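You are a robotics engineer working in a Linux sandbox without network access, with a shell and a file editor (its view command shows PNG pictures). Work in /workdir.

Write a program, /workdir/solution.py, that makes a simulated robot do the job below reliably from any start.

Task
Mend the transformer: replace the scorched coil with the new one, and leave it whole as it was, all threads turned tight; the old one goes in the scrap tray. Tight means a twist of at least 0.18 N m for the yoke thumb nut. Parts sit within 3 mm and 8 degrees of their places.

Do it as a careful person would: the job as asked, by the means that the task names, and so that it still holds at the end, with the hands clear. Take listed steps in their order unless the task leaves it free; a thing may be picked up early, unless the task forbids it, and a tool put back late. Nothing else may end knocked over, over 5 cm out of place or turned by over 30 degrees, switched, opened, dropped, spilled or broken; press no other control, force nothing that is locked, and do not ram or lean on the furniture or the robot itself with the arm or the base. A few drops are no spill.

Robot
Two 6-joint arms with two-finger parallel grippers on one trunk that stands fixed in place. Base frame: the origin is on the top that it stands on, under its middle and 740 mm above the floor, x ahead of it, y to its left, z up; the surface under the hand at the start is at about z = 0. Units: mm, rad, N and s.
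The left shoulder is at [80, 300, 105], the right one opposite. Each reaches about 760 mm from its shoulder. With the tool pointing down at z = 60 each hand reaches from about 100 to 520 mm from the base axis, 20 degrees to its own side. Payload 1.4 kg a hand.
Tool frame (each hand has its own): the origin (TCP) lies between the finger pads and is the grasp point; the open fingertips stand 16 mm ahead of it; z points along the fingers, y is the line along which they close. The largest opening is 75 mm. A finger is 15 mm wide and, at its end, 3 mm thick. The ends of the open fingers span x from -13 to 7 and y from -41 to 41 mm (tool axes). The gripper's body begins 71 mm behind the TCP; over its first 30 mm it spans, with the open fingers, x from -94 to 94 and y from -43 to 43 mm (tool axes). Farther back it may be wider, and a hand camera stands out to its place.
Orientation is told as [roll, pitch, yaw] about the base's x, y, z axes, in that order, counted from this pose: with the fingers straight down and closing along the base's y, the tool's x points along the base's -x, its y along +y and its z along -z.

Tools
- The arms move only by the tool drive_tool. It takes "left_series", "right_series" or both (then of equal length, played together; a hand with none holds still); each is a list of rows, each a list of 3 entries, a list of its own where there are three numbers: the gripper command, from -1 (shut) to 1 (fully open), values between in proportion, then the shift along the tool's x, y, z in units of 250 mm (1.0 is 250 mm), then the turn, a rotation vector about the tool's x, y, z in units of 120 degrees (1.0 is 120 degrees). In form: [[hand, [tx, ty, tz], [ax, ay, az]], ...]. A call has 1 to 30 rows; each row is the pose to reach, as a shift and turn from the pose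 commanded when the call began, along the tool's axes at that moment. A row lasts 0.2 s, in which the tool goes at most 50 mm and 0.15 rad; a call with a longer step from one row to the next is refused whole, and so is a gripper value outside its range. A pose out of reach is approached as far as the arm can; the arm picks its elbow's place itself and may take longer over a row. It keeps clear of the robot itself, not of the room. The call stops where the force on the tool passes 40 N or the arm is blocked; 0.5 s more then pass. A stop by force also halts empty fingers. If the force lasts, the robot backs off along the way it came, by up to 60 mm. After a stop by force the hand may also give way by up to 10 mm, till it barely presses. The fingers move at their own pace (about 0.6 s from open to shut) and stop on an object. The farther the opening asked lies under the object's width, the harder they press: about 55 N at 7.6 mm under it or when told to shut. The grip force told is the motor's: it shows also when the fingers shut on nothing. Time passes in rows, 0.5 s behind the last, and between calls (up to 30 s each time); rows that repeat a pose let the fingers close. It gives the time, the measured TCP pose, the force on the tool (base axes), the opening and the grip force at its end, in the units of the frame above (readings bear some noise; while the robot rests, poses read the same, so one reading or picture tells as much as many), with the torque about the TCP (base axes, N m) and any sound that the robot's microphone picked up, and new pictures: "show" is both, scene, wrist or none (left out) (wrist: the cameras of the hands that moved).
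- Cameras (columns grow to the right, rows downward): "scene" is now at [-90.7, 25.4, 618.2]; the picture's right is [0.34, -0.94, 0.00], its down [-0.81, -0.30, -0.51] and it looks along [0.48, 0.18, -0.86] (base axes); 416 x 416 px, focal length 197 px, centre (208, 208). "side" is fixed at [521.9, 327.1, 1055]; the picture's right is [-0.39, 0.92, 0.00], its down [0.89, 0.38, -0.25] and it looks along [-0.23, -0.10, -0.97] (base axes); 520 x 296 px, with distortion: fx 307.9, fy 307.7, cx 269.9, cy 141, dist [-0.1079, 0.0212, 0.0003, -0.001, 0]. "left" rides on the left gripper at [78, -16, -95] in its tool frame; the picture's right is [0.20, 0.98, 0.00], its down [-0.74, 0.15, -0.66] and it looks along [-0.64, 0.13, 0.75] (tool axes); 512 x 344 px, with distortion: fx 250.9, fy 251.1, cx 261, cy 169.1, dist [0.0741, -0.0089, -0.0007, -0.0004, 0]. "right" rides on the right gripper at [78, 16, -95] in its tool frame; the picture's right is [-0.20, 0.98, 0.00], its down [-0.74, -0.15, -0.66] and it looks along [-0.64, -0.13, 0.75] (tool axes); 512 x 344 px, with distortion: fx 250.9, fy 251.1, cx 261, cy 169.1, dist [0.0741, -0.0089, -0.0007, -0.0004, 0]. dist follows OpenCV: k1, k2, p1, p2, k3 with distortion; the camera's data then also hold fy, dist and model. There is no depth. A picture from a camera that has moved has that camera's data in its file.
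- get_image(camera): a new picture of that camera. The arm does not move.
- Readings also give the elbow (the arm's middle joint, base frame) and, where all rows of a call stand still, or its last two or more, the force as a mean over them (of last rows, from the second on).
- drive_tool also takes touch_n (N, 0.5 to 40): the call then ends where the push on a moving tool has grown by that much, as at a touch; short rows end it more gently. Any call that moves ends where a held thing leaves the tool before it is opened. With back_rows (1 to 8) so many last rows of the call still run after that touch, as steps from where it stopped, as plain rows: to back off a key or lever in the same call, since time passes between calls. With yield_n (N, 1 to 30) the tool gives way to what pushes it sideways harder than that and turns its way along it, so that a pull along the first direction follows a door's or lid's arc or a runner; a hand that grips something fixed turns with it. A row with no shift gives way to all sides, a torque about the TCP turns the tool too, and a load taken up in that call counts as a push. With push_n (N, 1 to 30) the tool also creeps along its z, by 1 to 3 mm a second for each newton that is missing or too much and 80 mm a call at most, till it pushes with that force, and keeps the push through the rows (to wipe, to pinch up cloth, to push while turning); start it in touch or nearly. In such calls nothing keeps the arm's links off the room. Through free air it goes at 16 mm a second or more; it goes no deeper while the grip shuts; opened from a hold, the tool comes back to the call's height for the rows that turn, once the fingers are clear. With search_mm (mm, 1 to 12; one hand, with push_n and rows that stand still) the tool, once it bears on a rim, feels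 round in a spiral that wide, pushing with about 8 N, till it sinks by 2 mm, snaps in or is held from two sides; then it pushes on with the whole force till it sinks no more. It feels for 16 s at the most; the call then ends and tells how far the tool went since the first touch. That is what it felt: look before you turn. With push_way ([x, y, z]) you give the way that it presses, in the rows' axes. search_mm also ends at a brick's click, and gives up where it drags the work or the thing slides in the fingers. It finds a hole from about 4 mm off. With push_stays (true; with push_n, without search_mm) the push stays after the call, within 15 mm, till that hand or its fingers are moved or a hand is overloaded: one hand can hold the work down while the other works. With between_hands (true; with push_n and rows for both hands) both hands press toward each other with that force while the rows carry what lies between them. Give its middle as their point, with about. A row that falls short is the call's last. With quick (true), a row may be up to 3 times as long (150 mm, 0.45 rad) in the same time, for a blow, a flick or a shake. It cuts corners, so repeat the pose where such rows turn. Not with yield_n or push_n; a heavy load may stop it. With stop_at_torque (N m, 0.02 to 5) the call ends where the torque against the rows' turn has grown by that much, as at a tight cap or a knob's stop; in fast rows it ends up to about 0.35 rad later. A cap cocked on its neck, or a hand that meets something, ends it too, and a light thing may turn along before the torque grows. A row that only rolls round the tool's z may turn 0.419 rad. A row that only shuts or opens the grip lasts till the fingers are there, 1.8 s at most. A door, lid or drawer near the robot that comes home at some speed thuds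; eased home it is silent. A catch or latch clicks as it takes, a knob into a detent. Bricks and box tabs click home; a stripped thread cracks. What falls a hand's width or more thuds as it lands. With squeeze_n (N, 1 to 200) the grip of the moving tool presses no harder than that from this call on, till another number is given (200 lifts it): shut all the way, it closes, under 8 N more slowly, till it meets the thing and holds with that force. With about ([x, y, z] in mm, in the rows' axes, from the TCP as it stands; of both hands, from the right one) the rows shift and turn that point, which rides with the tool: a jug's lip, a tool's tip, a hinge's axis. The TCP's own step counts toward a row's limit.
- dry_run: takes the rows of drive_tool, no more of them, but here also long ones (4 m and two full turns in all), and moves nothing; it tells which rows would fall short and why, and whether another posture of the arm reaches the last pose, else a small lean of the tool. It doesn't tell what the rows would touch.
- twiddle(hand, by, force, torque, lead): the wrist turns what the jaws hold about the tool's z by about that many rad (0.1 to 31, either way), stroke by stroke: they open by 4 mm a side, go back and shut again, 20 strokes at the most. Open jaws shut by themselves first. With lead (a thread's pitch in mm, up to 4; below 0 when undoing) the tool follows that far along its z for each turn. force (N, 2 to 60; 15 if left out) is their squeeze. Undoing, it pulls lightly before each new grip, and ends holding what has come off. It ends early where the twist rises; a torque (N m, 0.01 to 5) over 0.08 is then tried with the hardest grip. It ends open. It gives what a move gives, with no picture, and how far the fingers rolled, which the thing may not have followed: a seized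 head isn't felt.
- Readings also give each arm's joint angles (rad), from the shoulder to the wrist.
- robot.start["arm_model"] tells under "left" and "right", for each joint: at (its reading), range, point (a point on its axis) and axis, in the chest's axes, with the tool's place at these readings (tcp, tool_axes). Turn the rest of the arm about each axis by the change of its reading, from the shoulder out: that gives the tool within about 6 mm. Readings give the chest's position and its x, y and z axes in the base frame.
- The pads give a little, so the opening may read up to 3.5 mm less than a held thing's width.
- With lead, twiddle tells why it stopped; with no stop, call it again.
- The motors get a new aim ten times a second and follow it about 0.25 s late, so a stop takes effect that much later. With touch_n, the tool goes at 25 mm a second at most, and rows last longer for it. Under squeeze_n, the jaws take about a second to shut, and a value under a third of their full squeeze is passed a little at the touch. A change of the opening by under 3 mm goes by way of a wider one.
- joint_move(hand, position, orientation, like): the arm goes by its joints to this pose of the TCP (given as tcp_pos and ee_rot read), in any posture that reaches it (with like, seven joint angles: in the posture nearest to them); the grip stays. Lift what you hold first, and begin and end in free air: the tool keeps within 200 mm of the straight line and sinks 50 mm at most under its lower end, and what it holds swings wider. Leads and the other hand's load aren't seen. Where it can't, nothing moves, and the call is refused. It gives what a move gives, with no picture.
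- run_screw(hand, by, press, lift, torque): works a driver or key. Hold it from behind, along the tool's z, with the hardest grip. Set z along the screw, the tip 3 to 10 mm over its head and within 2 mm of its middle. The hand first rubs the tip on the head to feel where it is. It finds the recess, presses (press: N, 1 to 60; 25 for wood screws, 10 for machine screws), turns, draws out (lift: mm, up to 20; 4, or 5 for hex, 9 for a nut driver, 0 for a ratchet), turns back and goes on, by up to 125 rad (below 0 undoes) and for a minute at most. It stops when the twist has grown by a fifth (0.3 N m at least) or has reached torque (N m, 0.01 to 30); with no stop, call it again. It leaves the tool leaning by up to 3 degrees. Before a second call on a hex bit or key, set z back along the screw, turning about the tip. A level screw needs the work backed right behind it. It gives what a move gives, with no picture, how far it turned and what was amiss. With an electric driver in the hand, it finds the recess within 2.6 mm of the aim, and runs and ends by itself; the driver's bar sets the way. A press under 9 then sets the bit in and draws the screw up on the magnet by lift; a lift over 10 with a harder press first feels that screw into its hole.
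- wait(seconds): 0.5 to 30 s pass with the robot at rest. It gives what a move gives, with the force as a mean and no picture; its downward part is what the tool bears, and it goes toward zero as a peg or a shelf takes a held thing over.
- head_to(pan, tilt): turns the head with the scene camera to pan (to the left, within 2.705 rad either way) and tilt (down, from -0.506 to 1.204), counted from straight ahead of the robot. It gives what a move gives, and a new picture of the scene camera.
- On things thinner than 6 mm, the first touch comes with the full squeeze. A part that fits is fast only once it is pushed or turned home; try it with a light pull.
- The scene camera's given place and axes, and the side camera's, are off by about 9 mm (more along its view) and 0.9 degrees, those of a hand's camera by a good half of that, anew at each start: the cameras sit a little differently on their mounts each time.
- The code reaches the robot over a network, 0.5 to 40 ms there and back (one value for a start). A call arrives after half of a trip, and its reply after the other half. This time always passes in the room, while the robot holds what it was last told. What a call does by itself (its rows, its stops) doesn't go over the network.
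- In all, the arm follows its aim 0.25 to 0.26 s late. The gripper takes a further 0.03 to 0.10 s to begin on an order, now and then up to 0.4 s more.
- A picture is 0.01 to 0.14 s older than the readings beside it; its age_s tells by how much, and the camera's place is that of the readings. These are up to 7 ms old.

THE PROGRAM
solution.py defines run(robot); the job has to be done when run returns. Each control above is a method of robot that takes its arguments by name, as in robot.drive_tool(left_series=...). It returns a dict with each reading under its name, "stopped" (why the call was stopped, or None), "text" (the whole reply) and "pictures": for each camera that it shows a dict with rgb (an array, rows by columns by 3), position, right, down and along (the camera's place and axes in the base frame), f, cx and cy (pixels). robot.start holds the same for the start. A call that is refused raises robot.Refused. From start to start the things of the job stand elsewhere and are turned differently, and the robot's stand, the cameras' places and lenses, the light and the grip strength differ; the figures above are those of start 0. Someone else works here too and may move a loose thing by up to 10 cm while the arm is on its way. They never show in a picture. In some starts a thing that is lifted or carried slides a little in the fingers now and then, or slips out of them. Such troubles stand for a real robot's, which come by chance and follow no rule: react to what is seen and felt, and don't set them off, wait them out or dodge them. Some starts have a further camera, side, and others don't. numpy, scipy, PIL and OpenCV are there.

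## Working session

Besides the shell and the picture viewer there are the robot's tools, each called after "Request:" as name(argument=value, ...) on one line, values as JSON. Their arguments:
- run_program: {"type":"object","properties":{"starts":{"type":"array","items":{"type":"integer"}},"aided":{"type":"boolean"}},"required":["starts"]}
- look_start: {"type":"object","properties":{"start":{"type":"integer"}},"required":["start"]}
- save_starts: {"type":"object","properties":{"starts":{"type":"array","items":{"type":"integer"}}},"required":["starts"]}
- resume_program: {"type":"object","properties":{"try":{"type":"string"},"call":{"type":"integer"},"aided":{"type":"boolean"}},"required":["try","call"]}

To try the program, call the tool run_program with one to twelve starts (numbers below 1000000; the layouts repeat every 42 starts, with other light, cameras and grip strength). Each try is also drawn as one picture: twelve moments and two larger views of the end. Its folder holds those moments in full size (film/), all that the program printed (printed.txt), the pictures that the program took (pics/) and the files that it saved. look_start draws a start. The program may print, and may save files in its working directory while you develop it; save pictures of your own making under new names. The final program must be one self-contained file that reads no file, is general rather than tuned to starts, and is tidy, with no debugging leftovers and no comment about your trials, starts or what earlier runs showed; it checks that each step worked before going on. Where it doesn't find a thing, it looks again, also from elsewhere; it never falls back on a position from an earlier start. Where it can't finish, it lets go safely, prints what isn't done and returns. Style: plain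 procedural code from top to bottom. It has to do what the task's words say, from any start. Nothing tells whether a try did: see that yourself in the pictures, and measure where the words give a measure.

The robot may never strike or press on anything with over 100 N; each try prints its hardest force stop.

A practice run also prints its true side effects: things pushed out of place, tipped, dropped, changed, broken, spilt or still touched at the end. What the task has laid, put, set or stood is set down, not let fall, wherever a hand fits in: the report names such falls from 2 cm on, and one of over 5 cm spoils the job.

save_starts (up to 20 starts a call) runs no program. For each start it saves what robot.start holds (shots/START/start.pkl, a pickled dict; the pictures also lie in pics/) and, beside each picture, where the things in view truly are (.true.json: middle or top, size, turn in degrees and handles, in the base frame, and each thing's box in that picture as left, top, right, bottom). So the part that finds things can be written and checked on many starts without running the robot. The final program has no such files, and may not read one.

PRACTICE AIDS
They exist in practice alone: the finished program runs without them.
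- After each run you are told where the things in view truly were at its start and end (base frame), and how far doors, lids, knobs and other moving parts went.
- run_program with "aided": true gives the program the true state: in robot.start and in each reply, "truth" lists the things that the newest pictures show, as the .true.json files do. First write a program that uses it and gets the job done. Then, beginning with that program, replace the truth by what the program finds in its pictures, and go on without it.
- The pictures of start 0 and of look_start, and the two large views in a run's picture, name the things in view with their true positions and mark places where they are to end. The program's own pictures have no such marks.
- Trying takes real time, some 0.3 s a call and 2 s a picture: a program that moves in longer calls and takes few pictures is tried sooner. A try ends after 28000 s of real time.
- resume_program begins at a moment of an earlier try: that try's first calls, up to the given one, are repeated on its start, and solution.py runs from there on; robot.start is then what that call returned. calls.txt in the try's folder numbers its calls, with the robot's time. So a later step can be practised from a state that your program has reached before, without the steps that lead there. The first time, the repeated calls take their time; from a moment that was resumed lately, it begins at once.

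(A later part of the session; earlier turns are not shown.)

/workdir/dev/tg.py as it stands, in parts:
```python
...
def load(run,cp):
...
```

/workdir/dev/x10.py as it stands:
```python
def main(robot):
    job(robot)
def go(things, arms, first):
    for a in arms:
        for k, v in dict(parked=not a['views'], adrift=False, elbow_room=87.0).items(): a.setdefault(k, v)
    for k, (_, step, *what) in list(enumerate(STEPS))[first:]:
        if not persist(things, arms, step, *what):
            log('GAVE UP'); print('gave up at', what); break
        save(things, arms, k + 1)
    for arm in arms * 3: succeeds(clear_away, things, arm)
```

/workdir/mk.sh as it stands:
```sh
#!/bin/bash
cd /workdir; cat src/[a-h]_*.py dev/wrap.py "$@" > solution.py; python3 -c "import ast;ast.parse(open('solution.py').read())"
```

View /workdir/runs/053_start441/film.png

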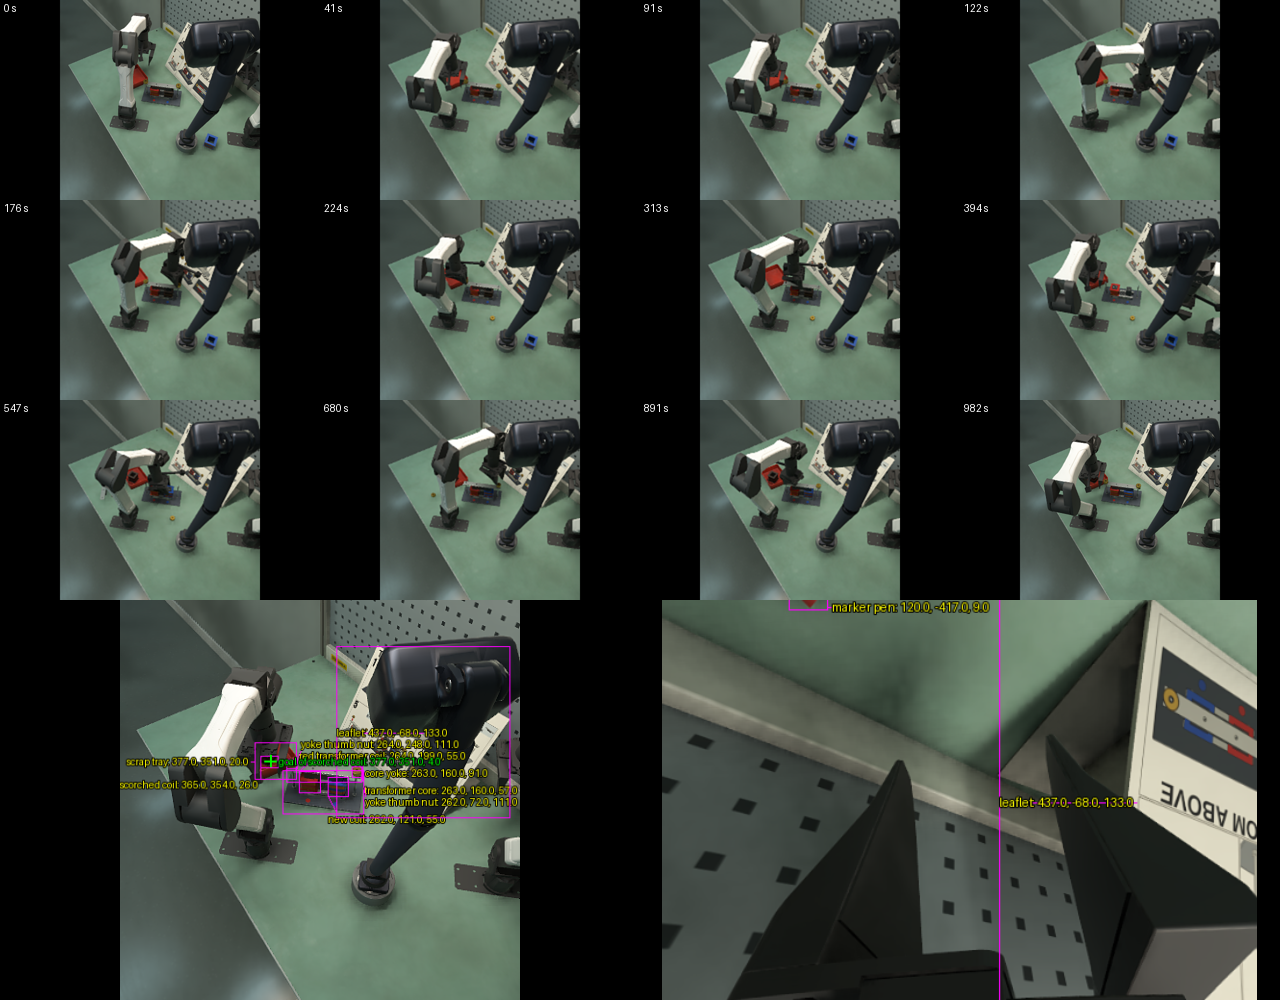

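```bash
cd /workdir && cat dev/wrap.py dg.sh && cat src/g_plan.py
```

```text
# ---- dev only
import pickle, time, traceback
np.set_printoptions(precision=2, suppress=True, linewidth=220)
LOGF = open('log.txt', 'w'); LOG = []; NCALL = [0]; LAST = [None]; START = [None]
def log(*a): print(*a, file=LOGF, flush=True)
class Spy:
    def __init__(s, robot): s.r = robot; s.start = robot.start; s.Refused = robot.Refused; LAST[0] = START[0] = robot.start
    def __getattr__(s, name):
        def call(**kw):
            try: r = getattr(s.r, name)(**kw)
            except s.Refused as e:
                log('REFUSED', name, e); raise
            NCALL[0] += 1; LAST[0] = r
            h = kw.get('hand') or kw.get('camera') or ('left' if 'left_series' in kw else 'right')
            if h not in ('left', 'right'): h = 'left'
            opts = {k: v for k, v in kw.items() if not k.endswith('series')}
            n = len(kw.get(h + '_series', []))
            extra = [l for l in r['text'].split('\n') if l and not l.startswith(('left_', 'right_', 'chest', 'head', 'clock', 'left joints', 'right joints', 'stops so'))]
            if name != 'get_image':
                log('#%d' % NCALL[0], name, h, n, opts, 't', r.get('clock'), 'p', r.get(h + '_tcp_pos'), r.get(h + '_ee_rot'), 'F', r.get(h + '_contact_force'), 'T', r.get(h + '_torque'), 'gap', r.get(h + '_finger_gap'), r.get(h + '_grasp_force'), extra)
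            else: log('#%d' % NCALL[0], 'image', kw['camera'], 't', r.get('clock'))
            LOG.append(dict(n=NCALL[0], name=name, kw=kw, r=r))
            return r
        return call
def truth(name, r=None):
    return [t for t in (r or LAST[0]).get('truth', []) if t['name'] == name and 'centre' in t]
def true_flat(name, r=None, k=0):
    t = truth(name, r)[k]
    return flat(*t['centre'][:2], t['foot_top_z'][0], np.radians(t['yaw']))
def show(m): return '(%.1f %.1f %.1f | yaw %.1f lean %.1f)' % (*m[:3, 3], np.degrees(yaw_of(m)), np.degrees(lean_of(m)))
def six(v): return '[%.1f %.1f %.1f | %.1f %.1f %.1f]' % (*v[:3], *np.degrees(v[3:]))
def overlay(view, items, name, k=2):
    im = cv2.resize((255 * (view['rgb'][:, :, ::-1] / 255.) ** 0.7).astype(np.uint8), None, fx=k, fy=k, interpolation=cv2.INTER_CUBIC)
    back = inv(view['camera'])
    for (body, place), col in zip(items, [(0, 255, 255), (255, 0, 255), (255, 255, 0), (0, 255, 0)]):
        others = view.get('fingers', []) + [(b, back @ p) for b, p in items if b is not body]
        uv = (project(view, carry(back @ place, outline(view, body, back @ place, others)[0])) + .5) * k - .5
        for u in uv: cv2.circle(im, (int(round(u[0] * 4)), int(round(u[1] * 4))), 3, col, -1, cv2.LINE_AA, 2)
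    cv2.imwrite('o_%03d_%s.jpg' % (NCALL[0], name), im)
def draw_map(arm, things, marks=()):
    im = np.hstack([cv2.resize(np.uint8(255 - 255 * arm['crowding'][k][::-1, ::-1]), None, fx=3, fy=3, interpolation=cv2.INTER_NEAREST) for k in (0, 3, 7)])
    cv2.imwrite('map_%s_%03d.png' % (arm['name'], NCALL[0]), im)
def strip(o):
    if isinstance(o, dict): return {k: (None if k in ('robot', 'solids') else strip(v)) for k, v in o.items()}
    if isinstance(o, (list, tuple)): return type(o)(strip(v) for v in o)
    return o
def checkpoint(*objs):
    pickle.dump(strip(objs), open('cp_%d.pkl' % NCALL[0], 'wb')); log('CHECKPOINT', NCALL[0])
def restore(robot, run, n):
    objs = pickle.load(open('/workdir/runs/%s/cp_%d.pkl' % (run, n), 'rb')); NCALL[0] = n
    def put(o):
        if isinstance(o, dict):
            if 'robot' in o: o['robot'] = robot
            for k, v in o.items():
                if k != 'robot': put(v)
        if isinstance(o, (list, tuple)):
            for v in o: put(v)
    put(objs); return objs
job = run
def run(robot):
    try: main(Spy(robot))
    except Exception: log(traceback.format_exc()); print(traceback.format_exc()[-900:])
    pickle.dump(LOG, open('log.pkl', 'wb'))
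def save(things, arms, k):
    keep = [(a.pop('robot'), [v.pop('paint') for v in a['views']]) for a in arms]
    sol = {n: t.pop('solids') for n, t in things.items() if 'solids' in t}
    for a in arms:
        for v in a['views']: v['rgb'] = v['rgb'].astype(np.uint8)
    pickle.dump((things, arms, k), open('cp_%d.pkl' % NCALL[0], 'wb')); log('CHECKPOINT', NCALL[0], 'next step', k)
    for a, (r, ps) in zip(arms, keep):
        a['robot'] = r
        for v, p in zip(a['views'], ps): v['paint'] = p; v['rgb'] = v['rgb'].astype(np.float32)
    for n in sol: things[n]['solids'] = sol[n]
def resume(robot, run, n):
    things, arms, k = pickle.load(open('/workdir/runs/%s/cp_%d.pkl' % (run, n), 'rb')); NCALL[0] = n
    fresh = make_things()
    for name, t in things.items(): t.update({key: v for key, v in fresh[name].items() if key not in ('place', 'rise', 'missing', 'fallen', 'play', 'tight') or key not in t})
    for a in arms:
        a['robot'] = robot
        for v in a['views']:
            w = make_view(dict(rgb=v['rgb'], position=(0, 0, 0), right=(1, 0, 0), down=(0, 1, 0), along=(0, 0, 1), f=1, cx=0, cy=0)); v['paint'], v['rgb'] = w['paint'], w['rgb']
    return things, arms, k
#!/bin/bash
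# digest of a run
grep -v "^#\|   spot\|  rise\|  twist\|   likely\|   fit\|  watch\|  load\|     on thing\|CHECKPOINT\|^fingers \|^strokes\|  on seat" /workdir/runs/$1/log.txt | cut -c1-220


# ---------------------------------------------------------------- choosing grips and places

def opening(part):
    return min(75, part["width"] + 22)


def scraping(room, hand, gap):
    """How close the hand comes to the bench and the things on it. Its fingertips may come closer than the rest."""
    body = gripper(gap)
    own = body["edges"][::5, :3]
    others = np.vstack([UP * 500] + [carry(inv(hand) @ place, other["edges"][::4, :3]) for other, place in room])
    others, points = others[norm(others + UP * 70, axis=1) < 125], carry(hand, own)
    spaces = np.r_[np.minimum(clearance(room, points), points[:, 2] + 3 * (own[:, 2] > 0)),
                   clearance([(body, np.eye(4))], others)]
    margins = np.interp(np.r_[own[:, 2], others[:, 2]], (-50, 0), (9, 3.5))
    return 5 * np.clip(1 - spaces / margins, 0, 3).max() ** 2


def like_failed(arm, hand):
    """How like this pose of the hand is to those that have been tried in vain."""
    return sum(np.exp(-norm(twist_of(inv(tried) @ hand) / (60, 60, 60, 0.5, 0.5, 0.5))) for tried in arm["tried"])


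def awkwardness(arm, room, part, hands):
    """How cramped and how far out of reach these poses of the hand are, and how like those that have failed."""
    return 2.5 * like_failed(arm, hands[0]) + sum(
        crowding(arm, hand_points(arm, hand)).sum() + scraping(room, hand, opening(part))
        + 100 * max(0, 0.045 - leeway(arm, hand)) for hand in hands)


def goals(things, arm, part, where):
    """The poses in which a part may end on the transformer or in the tray."""
    if where == "transformer":
        return turnings(things[where]["place"] @ lifted(part["seat"], part.get("thread", 0)), part["turns"])
    tray = things[where]["place"]
    return turnings(pose(UP * TRAY_FLOOR - heading(azimuth(arm, tray)) * 10) @ tray, 12)


def best_goal(things, arm, part, where, grasp):
    """The handiest of those poses with this grasp, and its cost. All else being equal, the part isn't turned.
    A nut needs room for its first turn, and the fingers shouldn't hide the transformer from the camera."""
    room, choices = surroundings(things, part), []
    for k, goal in enumerate(goals(things, arm, part, where)):
        hands = [goal @ grasp, lifted(goal @ grasp, part["entry"] + 6 if where == "transformer" else 10)]
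        cost = (k > 0) * (3.0 if part["turns"] == 2 else 0.3)
        if "thread" in part:
            hands.append(goal @ flat(0, 0, 0, -CATCH) @ grasp)
            cost = np.interp((inv(hands[0]) @ things[where]["place"])[0, 3], (-STUD_X, 0), (2, 0))
        choices.append((cost + awkwardness(arm, room, part, hands), goal))
    return min(choices, key=lambda choice: choice[0])


def askew(arm, hand):
    return abs(wrap(yaw_of(hand[:3, :3] @ DOWN_AXES) - azimuth(arm, hand)))


def plan_grasp(things, arm, part, where):
    """The tool's pose on a part that suits both its present place and the one it is to go to."""
    place, room, choices = place_of(things, part), surroundings(things, part), []
    for tilt in np.arange(-0.4, 0.85 if where == "bench" and not mounted(part) else 0.45, 0.1):
        later = 0 if where == "bench" else best_goal(things, arm, part, where, gripping(part["grip"], 0, tilt))[0]
        for grasp in [turned @ gripping(part["grip"], 0, tilt) for turned in turnings(np.eye(4), part["turns"])]:
            hand = place @ grasp
            now = awkwardness(arm, room, part, [hand, lifted(hand, part["entry"] + 6 if mounted(part) else 25)])
            choices.append((now + later + 4 * abs(tilt) + 0.15 * askew(arm, hand), grasp))
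    cost, grasp = min(choices, key=lambda choice: choice[0])
    log('grasp', part['name'], where, round(cost, 2), 'yaw', round(yaw_of(grasp[:3, :3] @ DOWN_AXES), 2), 'tilt', round(np.arccos(-grasp[2, 2]), 2))
    return grasp


def least_roll(part, grasp, side):
    """The roll nearest to upright at which a part can be set down, gripped from `side`; None if there is none."""
    for roll in np.linspace(0, -side, 1 + int(abs(side) / 0.04)):
        hand = lying(part, roll) @ grasp
        if hand[2, 2] < -0.5 and scraping([], hand, part["width"] + 4) < 1:
            return roll
    return None


def plan_rescue(things, arm, part):
    """For a part that has toppled or lies cramped: a grasp, and the roll at which it can then be set down."""
    room, choices = surroundings(things, part), []
    if part["turns"] == 2:
        alike = [part["place"]]
        grasps = [(side, gripping(part["grip"] + 6 * (side != 0), yaw, tilt)) for yaw in (0, np.pi)
                  for side in np.arange(-2, 3) * np.pi / 2 for tilt in np.arange(-0.4, 0.9, 0.2)]
    else:
        alike = turnings(part["place"], part["turns"])
        grasps = [(side, gripping(part["grip"] + shallow, np.pi / 2))
                  for side in np.arange(-26, 27) * 0.12 for shallow in ((0,) if "thread" in part else (0, 9))]
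    for side, upright in grasps:
        grasp = rolled(part, side) @ upright
        places = [place for place in alike if (place @ grasp)[2, 2] < -0.55 and posture(arm, place @ grasp)[1] > 0.03]
        roll = least_roll(part, grasp, side) if places else None
        for place in places if roll is not None else ():
            hand = place @ grasp
            cost = awkwardness(arm, room, part, [hand, backed(hand, 30), backed(hand, 70)]) + 0.15 * askew(arm, hand)
            cost += 2 * (1 + hand[2, 2]) + 4 * hand[2, 1] ** 2 + np.interp(upright[2, 3], (36, 45), (0, 2))
            choices.append((cost + np.interp(abs(roll), (0.2, 0.8, 1.75, 2), (0, 4, 7, 13)), place, grasp, roll))
    for cost, place, grasp, roll in sorted(choices, key=lambda choice: choice[0])[:60]:
        if cost < 45 and admitted(arm, backed(place @ grasp, 70), place @ grasp):
            log('rescue', part['name'], round(cost, 2), 'lean', round(lean_of(place), 2), '->', round(roll, 2), 'hand', show(place @ grasp @ pose(axes=DOWN_AXES)), 'scraping', round(scraping(room, place @ grasp, opening(part)), 2))
            part["place"] = place
            return grasp, roll
    part["missing"] = True
    raise Setback(f"the {part['name']} lies so that it can't be gripped")


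def free_place(things, arm, user):
    """A free place on the bench for the arm's load, from which the arm `user` can take it again."""
    load, room = arm["load"], surroundings(things)
    part, rest = load["thing"], lying(load["thing"], load["roll"])
    half_x, half_y = part["body"]["size"][:2] + (12 if user is arm else 30)
    foot = np.array([(x, y, 5) for x in np.linspace(-half_x, half_x, 2 + int(half_x / 15)) for y in (-half_y, half_y)])
    grasp, choices = rest @ load["grasp"], []
    for reach in range(170, 400, 20):
        for way in np.arange(-1.7, 1.7, 0.08):
            middle = pose(user["base"] + heading(way) * reach)
            later = crowding(user, hand_points(user, middle @ gripping(part["grip"], way))).sum() * (user is not arm)
            way_there = np.linspace(arm["pose"][:3, 3] * (1, 1, 0), middle[:3, 3], 14) + UP * 8
            carrying = apart(middle, arm["pose"]) * (0.001 + 0.008 * np.mean(clearance(room, way_there) < 25))
            for yaw in (-1.6, -1.1, -0.55, 0, 0.55, 1.1, 1.6):
                place = middle @ flat(0, 0, 0, azimuth(arm, middle) + yaw - yaw_of(grasp[:3, :3] @ DOWN_AXES))
                hand, feet = hand_points(arm, place @ grasp), carry(place, foot)
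                cost = (crowding(arm, hand).sum() + 2 * crowding(user, feet).sum() + later + 0.15 * abs(yaw)
                        + np.sum(np.clip(1 - clearance(room, np.vstack([hand, feet])) / 45, 0, 2) ** 2)
                        + apart(place, things["transformer"]["place"]) / 1500 + carrying
                        + max(0, radius(arm, place) - 300) / 200 + max(0, abs(reach - 260) - 40) / 150
                        + 2.5 * like_failed(arm, place @ grasp))
                choices.append((cost, place))
    choices.sort(key=lambda choice: choice[0])
    for cost, place in choices[:900]:
        if (space_round(room, part["body"], place @ rest) > 20 and not behind_trunk(user, place)
                and in_reach(arm, place @ grasp, lifted(place @ grasp, 25))):
            log('free place', part['name'], round(cost, 2), show(place))
            return place @ rest
    raise Setback(f"there is no free place for the {part['name']}")


def behind_trunk(arm, place):
    """Whether the arm would come close to the robot's trunk in reaching for this place."""
    return min(norm(point) for point in np.linspace(arm["base"][:2], place[:2, 3], 30)) < 105


def plan_strokes(things, arm, nut):
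    """The least tilt of the hand that gives long strokes on a nut, and the yaws between which they run."""
    place = things["transformer"]["place"] @ lifted(nut["seat"], THREAD + nut["entry"] + 3)
    best = (0.0, 0.0, 0.0)
    for tilt in np.arange(0, 0.56, 0.08):
        low = None
        for yaw in azimuth(arm, place) - yaw_of(place) + np.linspace(-1.85, 1.85, 21):
            if in_reach(arm, place @ gripping(nut["grip"], yaw, tilt)):
                low = yaw if low is None else low
                best = max(best, (tilt, low, yaw), key=lambda strokes: round(strokes[2] - strokes[1], 2))
            else:
                low = None
        if best[2] - best[1] > 2.5:
            break
    log('strokes', np.array(best), 'radius', round(radius(arm, place)))
    if best[2] - best[1] < 0.7:
        raise Setback(f"the {nut['name']} is out of reach")
    return best
```

```bash
cd /workdir && cat src/f_look.py
```

```text
# ---------------------------------------------------------------- finding things with a hand's camera

HAND_DOUBT = np.array([3, 3, 3, 0.012, 0.012, 0.012])  # how far a hand may be from where it is believed to be
PLANE = np.mgrid[-300:900:5, -900:900:5, 0:1].transpose(1, 2, 3, 0)[:, :, 0].astype(float)


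def place_camera(arm, view):
    """Note where the camera was for this picture, by what is now known of the arm, and what it held before it."""
    view["hand"] = forward(arm, view["joints"] + arm["offset"])[0]
    view["camera"] = view["hand"] @ arm["mount"]
    view["fingers"] = [(fingers(round(view["gap"]), 1.5), inv(arm["mount"]))]
    return view


def look(arm):
    view = make_view(drive(arm, [arm["aim"]], show="wrist")["pictures"][arm["name"]])
    view.update(joints=arm["joints"], gap=arm["gap"])
    return place_camera(arm, view)


def in_the_way(view, others):
    back = inv(view["camera"])
    return view["fingers"] + [(body, back @ place) for body, place in others]


def hand_spread(view, place, hand):
    """How the likely errors of the hand's pose show as twists of a thing at this place."""
    return adjoint(inv(place) @ view["hand"] @ pose((-20, 0, -50))) * hand


def locate(view, body, guess, own, hand, others):
    """Fit a shape near `guess`, given the likely errors of its own pose and of the hand's."""
    spread = np.c_[np.diag(own), hand_spread(view, guess, hand)]
    spread = np.linalg.cholesky(spread @ spread.T + 1e-10 * np.eye(6))
    guess, others = inv(view["camera"]) @ guess, in_the_way(view, others)
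    seen, found, information = fine_fit(view, body, rough_fit(view, body, guess, others, spread), others, spread, guess)
    return view["camera"] @ seen, found, information


def patches(view, thing):
    """The places over the bench where the picture has most of a thing's paints."""
    ahead = carry(inv(view["camera"]), PLANE + UP * thing["mark"][2])
    pixels = project(view, ahead)
    shown = within(view, pixels) & (norm(ahead[..., :2], axis=-1) < 1.5 * ahead[..., 2])
    share = cv2.GaussianBlur(read(view["paint"][thing["paints"]].sum(0), pixels) * shown, (0, 0), thing["spot"] / 5)
    peaks = (share == cv2.dilate(share, np.ones((7, 7)))) & (share > 0.04)
    return PLANE[peaks][np.argsort(-share[peaks])[:8]]


def spot(things, view, thing, doubt):
    """Search a whole picture for a thing that stands upright on the bench. Gives how sure that is, and the fit."""
    body, others = body_of(things, thing), surroundings(things, thing)
    back, hiding = inv(view["camera"]), in_the_way(view, others)
    own = np.r_[[thing["spot"] / 3 + 3] * 2, 0, 0, 0, 0.15]
    guesses = [flat(*patch, yaw) @ pose(np.multiply(thing["mark"], (-1, -1, 0))) for patch in patches(view, thing)
               for yaw in np.arange(0, 2 * np.pi / thing["turns"] - 0.01, np.pi / 9)]
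    guesses.sort(key=lambda guess: -match(view, body, back @ guess, hiding))
    guesses = guesses[:3] + [guess @ flat(0, 0, 0, np.pi) for guess in guesses[:1] if thing["turns"] == 1]
    best = (0.0, None, None)
    for guess in guesses + [level(last) for last in [thing["place"]] if last is not None]:
        place, found, information = locate(view, body, guess, own, HAND_DOUBT * doubt, others)
        shown = within(view, project(view, carry(back @ place, body["edges"][:, :3]))).mean()
        sure = found * match(view, body, back @ place, hiding) * (1 + shown) / 2
        log('   spot', thing['name'], show(place), round(found, 2), round(sure, 2))
        if sure > best[0] and abs(lowest(body, place)) < 6 * doubt and lean_of(place) < 0.15:
            best = (sure, place, information)
    return best


def calibrate_camera(arm, views):
    """Find how the camera sits on its mount, from the outline of the open fingers."""
    guess, spread = inv(arm["mount"]), adjoint(arm["mount"]) * (3, 3, 6, 0.005, 0.005, 0.005)
    fits = []
    for view in views:
        body = fingers(round(view["gap"], 1))
        fits.append(fine_fit(view, body, rough_fit(view, body, guess, [], spread), [], spread, guess))
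    best = sorted(fits, key=lambda fit: -fit[1])[:3]
    log('fingers', np.array([f[1] for f in fits]), six(twist_of(best[0][0] @ arm['mount'])))
    if best[1][1] > 0.5:
        arm["mount"] = inv(guess @ twist(np.median([twist_of(inv(guess) @ fit[0]) for fit in best], axis=0)))


def learn_offsets(arm, view, place, information):
    """Refine the joints' reading errors from where the arm's landmark is seen: one step of a Kalman filter.
    Its state is those errors and the landmark's x, y and yaw. Gives the landmark's corrected place."""
    if arm["anchor"] is None:
        arm["anchor"] = level(place)
        arm["doubt"] = block_diag(arm["doubt"][:6, :6], np.diag(np.square([50, 50, 0.3])))
    anchor, tcp, from_hand = arm["anchor"], view["hand"][:3, 3], inv(view["hand"]) @ place
    error = anchor @ inv(place)
    miss = np.r_[carry(error, tcp) - tcp, turn_of(error[:3, :3])]
    slope = np.c_[forward(arm, view["joints"] + arm["offset"])[1], -np.eye(6)[:, :2],
                  -np.r_[np.cross(UP, tcp - anchor[:3, 3]), UP]]
    lever = adjoint(pose(-tcp) @ place)
    noise = np.diag(np.square([0.8] * 3 + [0.006] * 3)) + 4 * lever @ inv(information + 1e-3 * np.eye(6)) @ lever.T
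    doubt = arm["doubt"] + np.diag(np.square([0.0005] * 6 + [0.1, 0.1, 0.001]))
    weight = inv(slope @ doubt @ slope.T + noise)
    if miss @ weight @ miss > 60:
        arm["anchor"] = None
        return place
    step = doubt @ slope.T @ weight @ miss
    arm["doubt"] = doubt - doubt @ slope.T @ weight @ slope @ doubt
    arm["offset"] = arm["offset"] + step[:6]
    arm["anchor"] = flat(anchor[0, 3] + step[6], anchor[1, 3] + step[7], 0, yaw_of(anchor) + step[8])
    arm["pose"] = forward(arm, arm["joints"] + arm["offset"])[0]
    return place_camera(arm, view)["hand"] @ from_hand


def follow_load(things, arm, view):
    """Correct by a picture how the hand's load sits in the fingers, in which it may slide and swivel."""
    load, others = arm["load"], in_the_way(view, surroundings(things))
    body, first, last = load["thing"]["body"], inv(arm["mount"]) @ load["seized"], inv(arm["mount"]) @ load["in_hand"]
    spread = adjoint(inv(load["seized"])) * (1.2, 0.7, 4, 0.012, 0.05, 0.012)
    seen, found, _ = fine_fit(view, body, rough_fit(view, body, last, others, spread), others, spread, first)
    log('  load', round(found, 2), 'slid', six(twist_of(arm['mount'] @ seen @ inv(load["seized"]))))
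    if found > 0.45:
        load["in_hand"] = arm["mount"] @ seen


def watch(things, arm, thing, doubt=1.0):
    """Take a picture, and correct by it the place of this thing, unless it is hidden, and of the hand's load."""
    view, load = look(arm), arm["load"]
    thing = things["transformer"] if mounted(thing) else thing
    body, others = body_of(things, thing), surroundings(things, thing)
    held = [(load["thing"]["body"], arm["pose"] @ load["in_hand"])] if load else []
    guess, fits = level(thing["place"]) if thing["name"] == "transformer" else thing["place"], []
    for width in (doubt, 2.5):
        own = np.array([1, 1, 0, 0, 0, 0.5 / body["size"][0]]) * width ** 2 + np.repeat((thing["fallen"], 0), 3)
        if not fits or fits[0][1] < 0.72:
            fits.append(locate(view, body, guess, own, HAND_DOUBT * width, others + held))
    place, found, information = max(fits, key=lambda fit: fit[1])
    log('  watch', thing['name'], round(found, 2), show(place), arm['offset'] * 1000)
    shown = [(body, place)]
    if not information.any():
        return view
    if found < 0.52 or place[2, 3] > 25 and not thing["fallen"]:
        overlay(view, shown, 'lost')
        thing["missing"] = True
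        thing["fallen"] |= "rests" in thing and arm["landmark"] == "transformer"
        raise Setback(f"the {thing['name']} isn't where it was")
    thing["place"] = place
    if load:
        follow_load(things, arm, view)
        shown.append((load['thing']['body'], arm["pose"] @ load["in_hand"]))
        log('     on thing', six(twist_of(inv(place) @ arm["pose"] @ load["in_hand"])))
    overlay(view, shown, 'watch')
    if thing["name"] == arm["landmark"] and not thing["fallen"] and not (load and load["thing"]["name"] == "yoke"):
        place = learn_offsets(arm, view, place, information)
    thing["place"] = place if thing["name"] == "transformer" else settled(thing, place)
    return view


def seen_on_seat(things, view, part, rise):
    """Where a part shows on the transformer, counted from its seat; None if it isn't seated at about this rise."""
    seat = things["transformer"]["place"] @ part["seat"]
    place, found, _ = locate(view, part["body"], lifted(seat, rise), (1.5, 1.5, 2.5, 0.02, 0.02, 0.03),
                             np.zeros(6), surroundings(things, part))
    on = inv(seat) @ place
    log('  on seat', part['name'], round(found, 2), six(twist_of(on)))
    seated = found > 0.5 and norm(on[:2, 3]) < 3 and abs(on[2, 3] - rise) < 3 and lean_of(on) < 0.07
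    return on if seated else None


def note_seated(things, arm, part, doubt):
    """Look whether a loose part is on its leg or its studs, and note it there if so."""
    try:
        view = watch(things, arm, things["transformer"], doubt)
    except Setback:
        things["transformer"]["missing"] = False  # the part may lie across it and hide it
        return False
    for rise in (THREAD, 1.5) if "thread" in part else (0.0,):
        on = seen_on_seat(things, view, part, rise)
        if on is not None:
            play = level(on) if part["turns"] == 4 else np.eye(4)
            part.update(place=None, rise=rise, play=play, missing=False, fallen=False)
            return True
    return False


# ---------------------------------------------------------------- finding a part that may lie anyhow

def skin(body, count=240):
    """Points spread over a shape's surface, with their normals and paints."""
    points, paints = [], []
    for axes in Rotation.random(60, RANDOM).as_matrix():
        seen = pose((0, 0, 2000), axes)
        rays = np.c_[RANDOM.uniform(-1, 1, (300, 2)) * norm(body["size"]) / 2000, np.ones(300)]
        depth, hit = cast(body, seen, rays)
        points += list(carry(inv(seen), (rays * depth[:, None])[np.isfinite(depth)]))
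        paints += list(body["paints"][hit[np.isfinite(depth)]])
    pick = RANDOM.permutation(len(points))[:count]
    points, alone = np.array(points)[pick], [(body, np.eye(4))]
    normals = np.array([clearance(alone, points + 0.01 * e) - clearance(alone, points) for e in np.eye(3)]).T
    return points, normals / norm(normals, axis=1)[:, None], np.array(paints)[pick]


def surprises(arm, view, room):
    """On a coarse grid of pixels: how much better each paint explains the picture than the known things do, and
    the depth of those things."""
    height, width = view["rgb"].shape[:2]
    pixels = np.mgrid[0:height:2, 0:width:2].transpose(1, 2, 0)[..., ::-1].astype(float)
    lens = np.array([[view["f"], 0, view["cx"]], [0, view["fy"], view["cy"]], [0, 0, 1]])
    ways = cv2.undistortPoints(pixels.reshape(-1, 1, 2), lens, view["dist"])[:, 0]
    rays = np.c_[ways, np.ones(len(ways))]
    depth = view["camera"][2, 3] / np.maximum(-rays @ view["camera"][2, :3], 0.05)
    paint = np.where(crowding(arm, carry(view["camera"], rays * depth[:, None])) < 0.6, BENCH, OTHER)
    for body, seen in in_the_way(view, room):
        reach, hit = cast(body, seen, rays)
        paint, depth = np.where(reach < depth, body["paints"][hit], paint), np.minimum(reach, depth)
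    paint, likely = paint.reshape(pixels.shape[:2]), view["paint"][:, ::2, ::2]
    expected = np.array([cv2.dilate(np.uint8(paint == k), np.ones((5, 5))) for k in range(METAL + 1)])
    gains = np.float32(0.8 * likely + 0.2 - 1.2 * (likely * expected).sum(0))
    gains = np.where(expected[OTHER], gains * 0.4 - 0.25, gains)
    return np.array([cv2.GaussianBlur(gain, (0, 0), 1) for gain in gains]), depth.reshape(paint.shape)


def gain_at(view, gains, depth, paints, points):
    """The gain of a paint at the pixel of each point, or 0 where it is hidden; and its depth."""
    ahead = carry(inv(view["camera"]), points)
    pixels = project(view, ahead)
    shown = within(view, pixels, 1) & (np.abs(ahead[..., :2]).max(-1) < 1.5 * ahead[..., 2])
    x, y = np.moveaxis(np.rint(pixels / 2 * shown[..., None]).astype(int), -1, 0)
    return gains[paints, y, x] * (shown & (ahead[..., 2] < depth[y, x] + 6)), np.maximum(ahead[..., 2], 20)


def likely_poses(arm, views, part, room):
    """For each way in which a part may rest, the pose that covers most of what the known things don't explain."""
    sights = [(view, *surprises(arm, view, room)) for view in views]
    skins = {roll: skin(looks(part, rolled(part, roll))) for roll in part["rests"]}

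    def merit(states, roll):
        """A state is the part's middle, its roll beyond `roll`, its pitch and its yaw."""
        points, normals, paints = skins[roll]
        axes = Rotation.from_euler("xyz", states[:, 3:] + (roll, 0, 0)).as_matrix().transpose(0, 2, 1)
        places, total = (points - UP * part["middle"]) @ axes + states[:, None, :3], 0
        for view, gains, depth in sights:
            gain, ahead = gain_at(view, gains, depth, paints, places)
            facing = np.maximum(((normals @ axes) * (view["camera"][:3, 3] - places)).sum(-1), 0)
            total = total + (np.where(places[..., 2] < -5, -1, gain) * facing / ahead ** 3).sum(1)
        return total * np.exp(-0.3 * (states[:, 3:5] ** 2).sum(1))

    cells = np.vstack([PLANE[norm(PLANE - arm["base"], axis=-1) < 580] + UP * z for z in range(10, 130, 15)])
    votes = sum(gain_at(view, gains[part["paints"]].max(0)[None], depth, 0, cells)[0] for view, gains, depth in sights)
    best = np.argsort(-votes)[:20000]
    best = best[(votes[best] > 0.1) & ((cells[best, 2] < 30) | (clearance(room, cells[best]) < part["spot"] + 10))]
    steps, poses = np.r_[1, 1, 1, part["sway"] / part["body"]["size"][[1, 0]], 1 / part["body"]["size"][0]], []
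    for roll in part["rests"] if len(best) else ():
        middles = cells[RANDOM.choice(best, 3000, p=votes[best] ** 4 / np.sum(votes[best] ** 4))]
        states = np.c_[middles, RANDOM.normal(0, 0.15 * part["sway"], (3000, 2)), RANDOM.uniform(0, 2 * np.pi, 3000)]
        states = states[np.argsort(-merit(states, roll))[:20]]
        for size in np.geomspace(9, 1, 24):
            moves = RANDOM.normal(size=(20, 20, 6)) * steps * size * np.linspace(0, 1, 20)[:, None, None]
            merits = merit((states + moves).reshape(-1, 6), roll).reshape(20, 20)
            states = (states + moves)[merits.argmax(0), np.arange(20)]
        state = states[merits.max(0).argmax()]
        poses.append(pose(state[:3], Rotation.from_euler("xyz", state[3:] + (roll, 0, 0)).as_matrix())
                     @ pose(-UP * part["middle"]))
        log('   likely', round(roll, 1), show(poses[-1]), round(merits.max() * 1000, 2))
    return poses


def likeness(view, body, place, room):
    """How well a shape's outline fits the picture, at the best of some small shifts."""
    seen, shifts = inv(view["camera"]) @ place, np.mgrid[-7:8, -7:8].T.reshape(-1, 1, 2)
    points, outward, inner, outer = outline(view, body, seen, in_the_way(view, room))
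    sides = [project(view, carry(seen, points + outward * k)) + shifts for k in (-1.5, 1.5)]
    return contrast(view["paint"], inner, outer, *sides).sum(1).max() / max(len(points), 20)


def fit_all(views, part, place, room):
    """Fit a part to several pictures at once. Gives how sure that is, and its pose."""
    body = looks(part, place)
    for doubt in (3, 1.5):
        own, weights, pull = np.r_[1, 1, 1, 0.6 / body["size"][[1, 0, 0]]] * doubt, 0, 0
        for view in views:
            seen, found, information = locate(view, body, place, own, HAND_DOUBT, room)
            spread = hand_spread(view, place, HAND_DOUBT * 0.6)
            weight = found * inv(4 * inv(information + 1e-3 * np.eye(6)) + spread @ spread.T)
            weights, pull = weights + weight, pull + weight @ twist_of(inv(place) @ seen)
        place = place @ twist(np.linalg.solve(weights + np.diag(0.1 / own ** 2), pull))
    sure = []
    for view in views:
        seen, found, _ = locate(view, body, place, np.zeros(6), HAND_DOUBT * 0.7, room)
        sure.append(found * match(view, body, inv(view["camera"]) @ seen, in_the_way(view, room)))
    log('   fit', part['name'], show(place), np.array(sure))
    return sum(sure) / (np.count_nonzero(sure) + 0.5), place


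def unravel(things, arm, views, part, hint=None):
    """The pose of a part that may lie anyhow, and how sure it is. `hint` is a pose that it seemed to have."""
    room = surroundings(things, part)
    fits = [(0.0, None) if hint is None else fit_all(views, part, hint, room)]
    for place in likely_poses(arm, views, part, room):
        body, middle = looks(part, place), pose(carry(place, UP * part["middle"]))
        guesses = [turned @ inv(middle) @ place for turned in turnings(middle, 24)]
        guess = max(guesses, key=lambda guess: sum(likeness(view, body, guess, room) for view in views))
        fits.append(fit_all(views, part, guess, room))
    return max(fits, key=lambda fit: fit[0])


# ---------------------------------------------------------------- looking round

def lookout(arm, way, yaw):
    """A pose as close to the arm's base as can be, from which the camera overlooks the bench."""
    for reach in range(140, 240, 10):
        hand = leaned(arm, pose(arm["base"] + heading(way) * reach) @ gripping(165, yaw), 0.15)
        if in_reach(arm, hand):
            break
    return aloft(arm, hand)


def draw_in(arm):
    """Bring the hand close to the arm's base. While the room is unknown, the fingers are nearly shut for that."""
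    grip = arm["grip"]
    if not arm["views"]:
        set_gap(arm, 10)
    travel(arm, lookout(arm, azimuth(arm, arm["pose"]), yaw_of(arm["pose"][:3, :3] @ DOWN_AXES)))
    arm["grip"] = grip


def withdraw(arm):
    travel(arm, lookout(arm, 0, 0))
    arm["parked"] = True


def give_way(arm):
    """Draw the hand in, and turn the arm away from the other one as far as the room is known to be free."""
    draw_in(arm)
    ways = np.sign(arm["base"][1]) * np.array([0.9, 0.6, 0.3] if arm["views"] else [])
    asides = [lookout(arm, way, way) for way in ways]
    asides = [aside for aside in asides if crowding(arm, hand_points(arm, aside)).sum() < 1]
    travel(arm, asides[0] if asides else lookout(arm, 0, 0))
    arm["parked"] = True


def sweep(arm):
    """Draw the hand in, and take pictures of the bench all round the arm."""
    inward, views = -np.sign(arm["base"][1]), []
    draw_in(arm)
    for way, yaw in ((0.3, -1.2), (0.3, -0.45), (0.3, 0.3), (0.9, 0.9), (1.3, 1.6)):
        travel(arm, lookout(arm, way * inward, yaw * inward))
        views.append(look(arm))
    if not arm["views"]:
        calibrate_camera(arm, views)
    arm["views"] += views
    return views


def viewpoint(things, arm, point, side, near):
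    """A free pose from which the camera looks at a point from this side; if `near`, as low as the room allows."""
    room, way, choices = surroundings(things), azimuth(arm, pose(point)), []
    for height in (point[2] + 40, point[2] + 75, 165) if near else (165,):
        for drawn_in in range(0, 400, 40):
            ground = point * (1, 1, 0) - heading(way + side) * 0.35 * (height - point[2]) - heading(way) * drawn_in
            hand = pose(ground) @ gripping(height, way + side)
            hand = aloft(arm, hand) if height >= 165 else hand
            cramped = np.clip(1 - clearance(room, carry(hand, HAND)) / 35, 0, 2).sum() * (height < 165)
            crowded = crowding(arm, hand_points(arm, hand)).sum()
            if crowded < 3 and radius(arm, hand) > 120 and in_reach(arm, hand) and not behind_trunk(arm, hand):
                choices.append((crowded + 5 * cramped + height / 100 + drawn_in / 60
                                + max(0, radius(arm, hand) - 350) / 40, hand))
    return min(choices, key=lambda choice: choice[0], default=(0, lookout(arm, way, way + side)))[1]


def look_at(things, arm, point, near=False):
    """Pictures of a point from three sides."""
    arm["grip"], views = arm["grip"] if arm["load"] else 1.0, []
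    for side in (0, 1.2, -1.2) + RANDOM.uniform(-0.25, 0.25, 3):
        travel(arm, viewpoint(things, arm, point, side, near))
        views.append(look(arm))
    return views


def examine(things, arm, part, views):
    """Look in these pictures for a part that may lie anyhow, and then make sure of it from close by."""
    sure, place = unravel(things, arm, views, part)
    log('unravel far', part['name'], round(sure, 2), place is not None and show(place))
    if sure > 0.12:
        views = look_at(things, arm, carry(place, UP * part["middle"]), "thread" in part)
        sure, place = unravel(things, arm, views, part, place)
        log('unravel near', part['name'], round(sure, 2), place is not None and show(place))
    if place is not None: [overlay(v, [(looks(part, place), place)], 'fall%d' % k) for k, v in enumerate(views)]
    if sure > 0.25:
        part.update(place=settled(part, place), missing=False)
    return sure > 0.25


def support(thing, sighting, sightings):
    """How sure a sighting of a thing is, together with those that agree with it."""
    place = sighting[1]
    return sighting[0] ** 3 + sum(sure ** 3 for sure, other, *_ in sightings if apart(place, other) < 25
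                                  and abs(wrap(yaw_of(place) - yaw_of(other), 2 * np.pi / thing["turns"])) < 0.3)


def pick_out(things, arm, thing, views):
    """Look for a thing in these pictures of the arm, and note its place. Tells whether it was found."""
    views = [place_camera(arm, view) for view in views]
    if thing["fallen"]:
        return examine(things, arm, thing, views)
    sightings = [(*spot(things, view, thing, 2 if arm["landmark"] else 4), view) for view in views]
    log('pick out', thing['name'], arm['name'], np.array([s[0] for s in sightings]))
    sightings = [sighting for sighting in sightings if sighting[0] > 0.25]
    if not sightings:
        return False
    _, place, information, view = max(sightings, key=lambda sighting: support(thing, sighting, sightings))
    log('   at', show(place))
    overlay(view, [(body_of(things, thing), place)], 'spot_' + thing['name'][:4].strip())
    if arm["landmark"] in (None, thing["name"]):
        arm.update(landmark=thing["name"], anchor=None)
        place = learn_offsets(arm, view, place, information)
    thing.update(place=settled(thing, place), missing=False)
    thing.setdefault("home", thing["place"])
    return True


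def refresh(things, arm):
    for view in arm["views"]:
        place_camera(arm, view)
    update_map(arm, things)


def search(things, arms, thing):
    """Look for a thing all over the bench, with one arm after the other."""
    for arm in arms:
        views = sweep(arm)
        refresh(things, arm)
        found = pick_out(things, arm, thing, views)
        refresh(things, arm)
        withdraw(arm)
        if found:
            return
    thing["fallen"] = "rests" in thing and thing["place"] is not None
    raise Setback(f"the {thing['name']} is nowhere to be seen")


def survey(things, arms):
    """Find the things, put the arm that is nearer to the transformer first, and learn its reading errors."""
    core = things["transformer"]
    search(things, arms, core)
    arms.sort(key=lambda arm: radius(arm, core["place"]))
    arm = arms[0]
    if arm["landmark"] is None:
        search(things, [arm], core)
    for along, yaw in ((0, 0), (70, 1.2), (-70, -1.2)):
        over = core["place"] @ pose((along, 0, 0))
        yaw += azimuth(arm, over) + RANDOM.uniform(-0.25, 0.25)
        travel(arm, aloft(arm, flat(*(over[:2, 3] - 25 * heading(yaw)[:2])) @ gripping(165, yaw)))
        if along == 0 and not pick_out(things, arm, core, [look(arm)]):
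            raise Setback("the transformer isn't where it was")
        arm["views"].append(watch(things, arm, core, 2.5))
    for name in ("tray", "new coil"):
        if not pick_out(things, arm, things[name], arm["views"]):
            withdraw(arm)
            search(things, arms[::-1], things[name])
    refresh(things, arm)
```

```bash
cd /workdir && ./mk.sh dev/x10.py && ls dev | tr '\n' ' ' && grep -l leaflet dev/*.py
```

```text
G.pkl ba.py clean.py e1.py e2.py e3.py e4.py e40.py e41.py e42.py e5.py ed.py fall.py feelstat.py finstat.py flip.py grid.py hs.py kin.py lay.py m.png mont.py mv.py names.py nutviews.py nv.py nve.py nvr.py off.py pg.py plan_view.py q1.py q2.py q3.py q3a.txt q3b.txt q4.py rec.py replay.py replay2.py seatstat.py st.py summ.py t1.py t10.py t11.py t2.py t3.py t4.py t5.py t6.py t6_new.txt t6_old.txt t7.py t8.py t9.py t_dots.py t_dots2.py t_dots3.py tf.py tg.py tr.py v0.py vis.py wrap.py x0.py x1.py x10.py x11.py x12.py x13.py x14.py x2.py x20.py x21.py x22.py x3.py x30.py x31.py x4.py x5.py x6.py x7.py x8.py x9.py xlib.py z.py dev/mv.py
dev/plan_view.py
dev/t10.py
dev/t9.py
```

Request:
run_program(starts=[441,483], aided=true)

```text
start 441: the program ran to its end; ended at 1006 s after 433 calls; force stops 0; side effects: none; picture: runs/054_start441/film.png
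truly, at the start (base frame, mm): transformer core middle [263.0, 160.0, 57.0], turned -91.0 degrees; red transformer coil middle [264.0, 199.0, 55.0], turned -91.0 degrees; new coil middle [17.0, -113.0, 22.0], turned -16.0 degrees; core yoke middle [263.0, 160.0, 91.0], turned -91.0 degrees; yoke thumb nut middle [264.0, 248.0, 111.0], turned -91.0 degrees; yoke thumb nut middle [262.0, 72.0, 111.0], turned -91.0 degrees; scorched coil middle [263.0, 121.0, 55.0], turned -91.0 degrees; scrap tray top [377.0, 351.0, 4.0], turned -140.0 degrees; scrap tray middle [377.0, 351.0, 20.0], turned -140.0 degrees; leaflet middle [426.0, -32.0, 133.0], turned -138.0 degrees
truly, at the end (base frame, mm): transformer core middle [263.0, 160.0, 57.0], turned -91.0 degrees; red transformer coil middle [264.0, 199.0, 55.0], turned -91.0 degrees; new coil middle [263.0, 120.0, 55.0], turned 89.0 degrees; core yoke middle [263.0, 159.0, 91.0], turned -90.0 degrees; yoke thumb nut middle [264.0, 248.0, 111.0], turned 49.0 degrees; yoke thumb nut middle [262.0, 72.0, 111.0], turned 17.0 degrees; scorched coil middle [366.0, 353.0, 26.0], turned 70.0 degrees; scrap tray top [377.0, 351.0, 4.0], turned -140.0 degrees; scrap tray middle [377.0, 351.0, 20.0], turned -140.0 degrees; leaflet middle [426.0, -33.0, 133.0], turned -138.0 degrees
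Setback: the first nut slipped out of the fingers.
The transformer is mended.

start 483: the program ran to its end; ended at 1086 s after 499 calls; force stops 0; side effects: none; picture: runs/054_start483/film.png
truly, at the start (base frame, mm): transformer core middle [263.0, 160.0, 57.0], turned -91.0 degrees; red transformer coil middle [264.0, 199.0, 55.0], turned -91.0 degrees; new coil middle [17.0, -113.0, 22.0], turned -16.0 degrees; core yoke middle [263.0, 160.0, 91.0], turned -91.0 degrees; yoke thumb nut middle [264.0, 248.0, 111.0], turned -91.0 degrees; yoke thumb nut middle [262.0, 72.0, 111.0], turned -91.0 degrees; scorched coil middle [263.0, 121.0, 55.0], turned -91.0 degrees; scrap tray top [377.0, 351.0, 4.0], turned -140.0 degrees; scrap tray middle [377.0, 351.0, 20.0], turned -140.0 degrees; leaflet middle [426.0, -32.0, 133.0], turned -138.0 degrees
truly, at the end (base frame, mm): transformer core middle [263.0, 160.0, 57.0], turned -91.0 degrees; red transformer coil middle [264.0, 199.0, 55.0], turned -91.0 degrees; new coil middle [262.0, 121.0, 55.0], turned -91.0 degrees; core yoke middle [263.0, 159.0, 91.0], turned -90.0 degrees; yoke thumb nut middle [264.0, 248.0, 111.0], turned 41.0 degrees; yoke thumb nut middle [262.0, 72.0, 111.0], turned 71.0 degrees; scorched coil middle [366.0, 354.0, 26.0], turned 70.0 degrees; scrap tray top [377.0, 351.0, 4.0], turned -140.0 degrees; marker pen middle [120.0, -417.0, 9.0], turned -155.0 degrees; scrap tray middle [377.0, 351.0, 20.0], turned -140.0 degrees; leaflet middle [428.0, -38.0, 133.0], turned -137.0 degrees
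Setback: the yoke isn't where it was.
The transformer is mended.
```

```bash
cd /workdir && cp old/clean_v9.py solution.py && ls runs/053_start441/film && ls runs/053_start441/pics | head -5 && ls runs/053_start441/pics | wc -l && cat dev/mv.py && python3 dev/mv.py 054_start483 | head -30; python3 - <<'E'
import cv2,glob,numpy as np
fs=sorted(glob.glob('/workdir/runs/053_start441/film/*'))
ims=[cv2.imread(f) for f in fs]
print([(f.split('/')[-1],i.shape) for f,i in zip(fs,ims) if i is not None])
E
```

```text
00_0s.png
01_41s.png
02_91s.png
03_122s.png
04_176s.png
05_224s.png
06_313s.png
07_394s.png
08_547s.png
09_680s.png
10_891s.png
11_982s.png
000_left.json
000_left.png
000_right.json
000_right.png
000_scene.json
228
import pickle,sys,numpy as np
for run in sys.argv[1:]:
    L=pickle.load(open(f'/workdir/runs/{run}/log.pkl','rb')); last={}
    for l in L:
        seen={}
        for t in l['r'].get('truth',[]):
            if 'centre' in t and t['name'] in ('leaflet','marker pen','scrap tray','transformer core'):
                c=np.array(t['centre']); n=t['name']
                if n in last and np.abs(c-last[n][0]).max()>1.5: print(run,n,last[n][0],'->',c,'between calls',last[n][1],l['n'])
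                last[n]=(c,l['n'])
054_start483 leaflet [426. -33. 133.] -> [428. -38. 133.] between calls 201 202
[('00_0s.png', (400, 640, 3)), ('01_41s.png', (400, 640, 3)), ('02_91s.png', (400, 640, 3)), ('03_122s.png', (400, 640, 3)), ('04_176s.png', (400, 640, 3)), ('05_224s.png', (400, 640, 3)), ('06_313s.png', (400, 640, 3)), ('07_394s.png', (400, 640, 3)), ('08_547s.png', (400, 640, 3)), ('09_680s.png', (400, 640, 3)), ('10_891s.png', (400, 640, 3)), ('11_982s.png', (400, 640, 3))]
```

```bash
cd /workdir && python3 - <<'E'
import cv2,glob,numpy as np
fs=sorted(glob.glob('/workdir/runs/053_start441/film/*'))
ims=[cv2.resize(cv2.imread(f)[20:260,260:520],None,fx=1.5,fy=1.5,interpolation=cv2.INTER_CUBIC) for f in fs]
for f,i in zip(fs,ims): cv2.putText(i,f.split('/')[-1],(5,20),0,0.6,(0,255,255),2)
cv2.imwrite('/workdir/dev/m.png',np.vstack([np.hstack(ims[k:k+4]) for k in (0,4,8)]))
E
grep -n "^#19[5-9] \|^#20[0-3] " -A2 runs/054_start483/log.txt | cut -c1-220; python3 - <<'E'
import pickle
L=pickle.load(open('/workdir/runs/054_start483/log.pkl','rb'))
for l in L:
    for t in l['r'].get('truth',[]):
        if t['name']=='leaflet': print(t); raise SystemExit
E
```

```text
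365:#195 drive_tool right 1 {'show': 'wrist'} t 418.9 p [149.7, 11.9, 184.9] [-0.098, -0.953, 1.975] F [0.6, 2.6, -0.9] T [0.0, -0.03, -0.05] gap 49.8 56.2 []
366-  load 0.74 slid [0.7 -0.2 -0.7 | -0.1 0.3 -0.1]
367:#196 drive_tool right 7 {'show': 'none'} t 421.4 p [146.5, 16.8, 113.6] [-0.092, -0.976, 1.969] F [0.1, 0.0, 0.5] T [-0.07, -0.05, 0.0] gap 49.8 55.8 []
368:#197 drive_tool right 5 {'show': 'none'} t 423.0 p [151.8, 18.2, 73.6] [-0.117, -0.979, 1.984] F [-2.1, -0.1, 0.2] T [-0.05, -0.02, -0.07] gap 49.8 55.9 []
369:#198 drive_tool right 6 {'show': 'none'} t 424.7 p [150.1, 26.0, 59.8] [-0.141, -1.019, 2.016] F [0.0, -1.9, 1.8] T [-0.11, 0.02, -0.03] gap 49.8 56.3 []
370-set down new coil (137.0 23.8 3.0 | yaw 18.1 lean 1.1) 1.6
371:#199 drive_tool right 1 {'show': 'none'} t 425.4 p [150.0, 25.9, 60.0] [-0.142, -1.019, 2.019] F [0.2, -0.4, -1.3] T [0.07, 0.05, 0.02] gap 49.8 56.2 []
372:#200 drive_tool right 1 {'show': 'none'} t 426.6 p [150.0, 25.5, 59.8] [-0.136, -1.019, 2.014] F [-1.4, -2.0, -1.3] T [0.02, 0.0, -0.02] gap 59.7 0.1 []
373:#201 drive_tool right 5 {'show': 'none'} t 428.1 p [160.2, -1.8, 79.2] [-0.148, -1.012, 2.033] F [-0.9, 1.0, -1.8] T [0.0, 0.0, -0.04] gap 59.7 0.1 []
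374:#202 drive_tool right 30 {'show': 'none'} t 434.9 p [220.6, -297.6, 175.9] [0.014, -0.26, 0.016] F [0.6, 1.4, -0.4] T [-0.03, 0.05, 0.04] gap 59.7 0.1 []
375:#203 drive_tool right 3 {'show': 'none'} t 436.0 p [220.6, -297.6, 175.9] [0.014, -0.26, 0.016] F [0.3, -0.1, 0.2] T [0.01, 0.03, 0.04] gap 59.7 0.2 []
376-#204 drive_tool left 15 {'show': 'none'} t 440.2 p [112.9, 84.3, 164.1] [-0.047, -0.002, -1.341] F [-0.8, 2.2, -1.9] T [-0.01, 0.03, 0.03] gap 74.9 0.1 []
377-#205 drive_tool left 1 {'show': 'wrist'} t 440.9 p [112.9, 84.3, 164.2] [-0.047, -0.002, -1.341] F [-1.5, 2.1, -1.8] T [0.01, 0.0, 0.03] gap 74.9 0.1 []
{'name': 'leaflet', 'centre': [426.0, -32.0, 133.0], 'size': [420.0, 193.0, 265.0], 'yaw': -138.0, 'tilt': 0, 'foot_top_z': [0.0, 265.0]}
```

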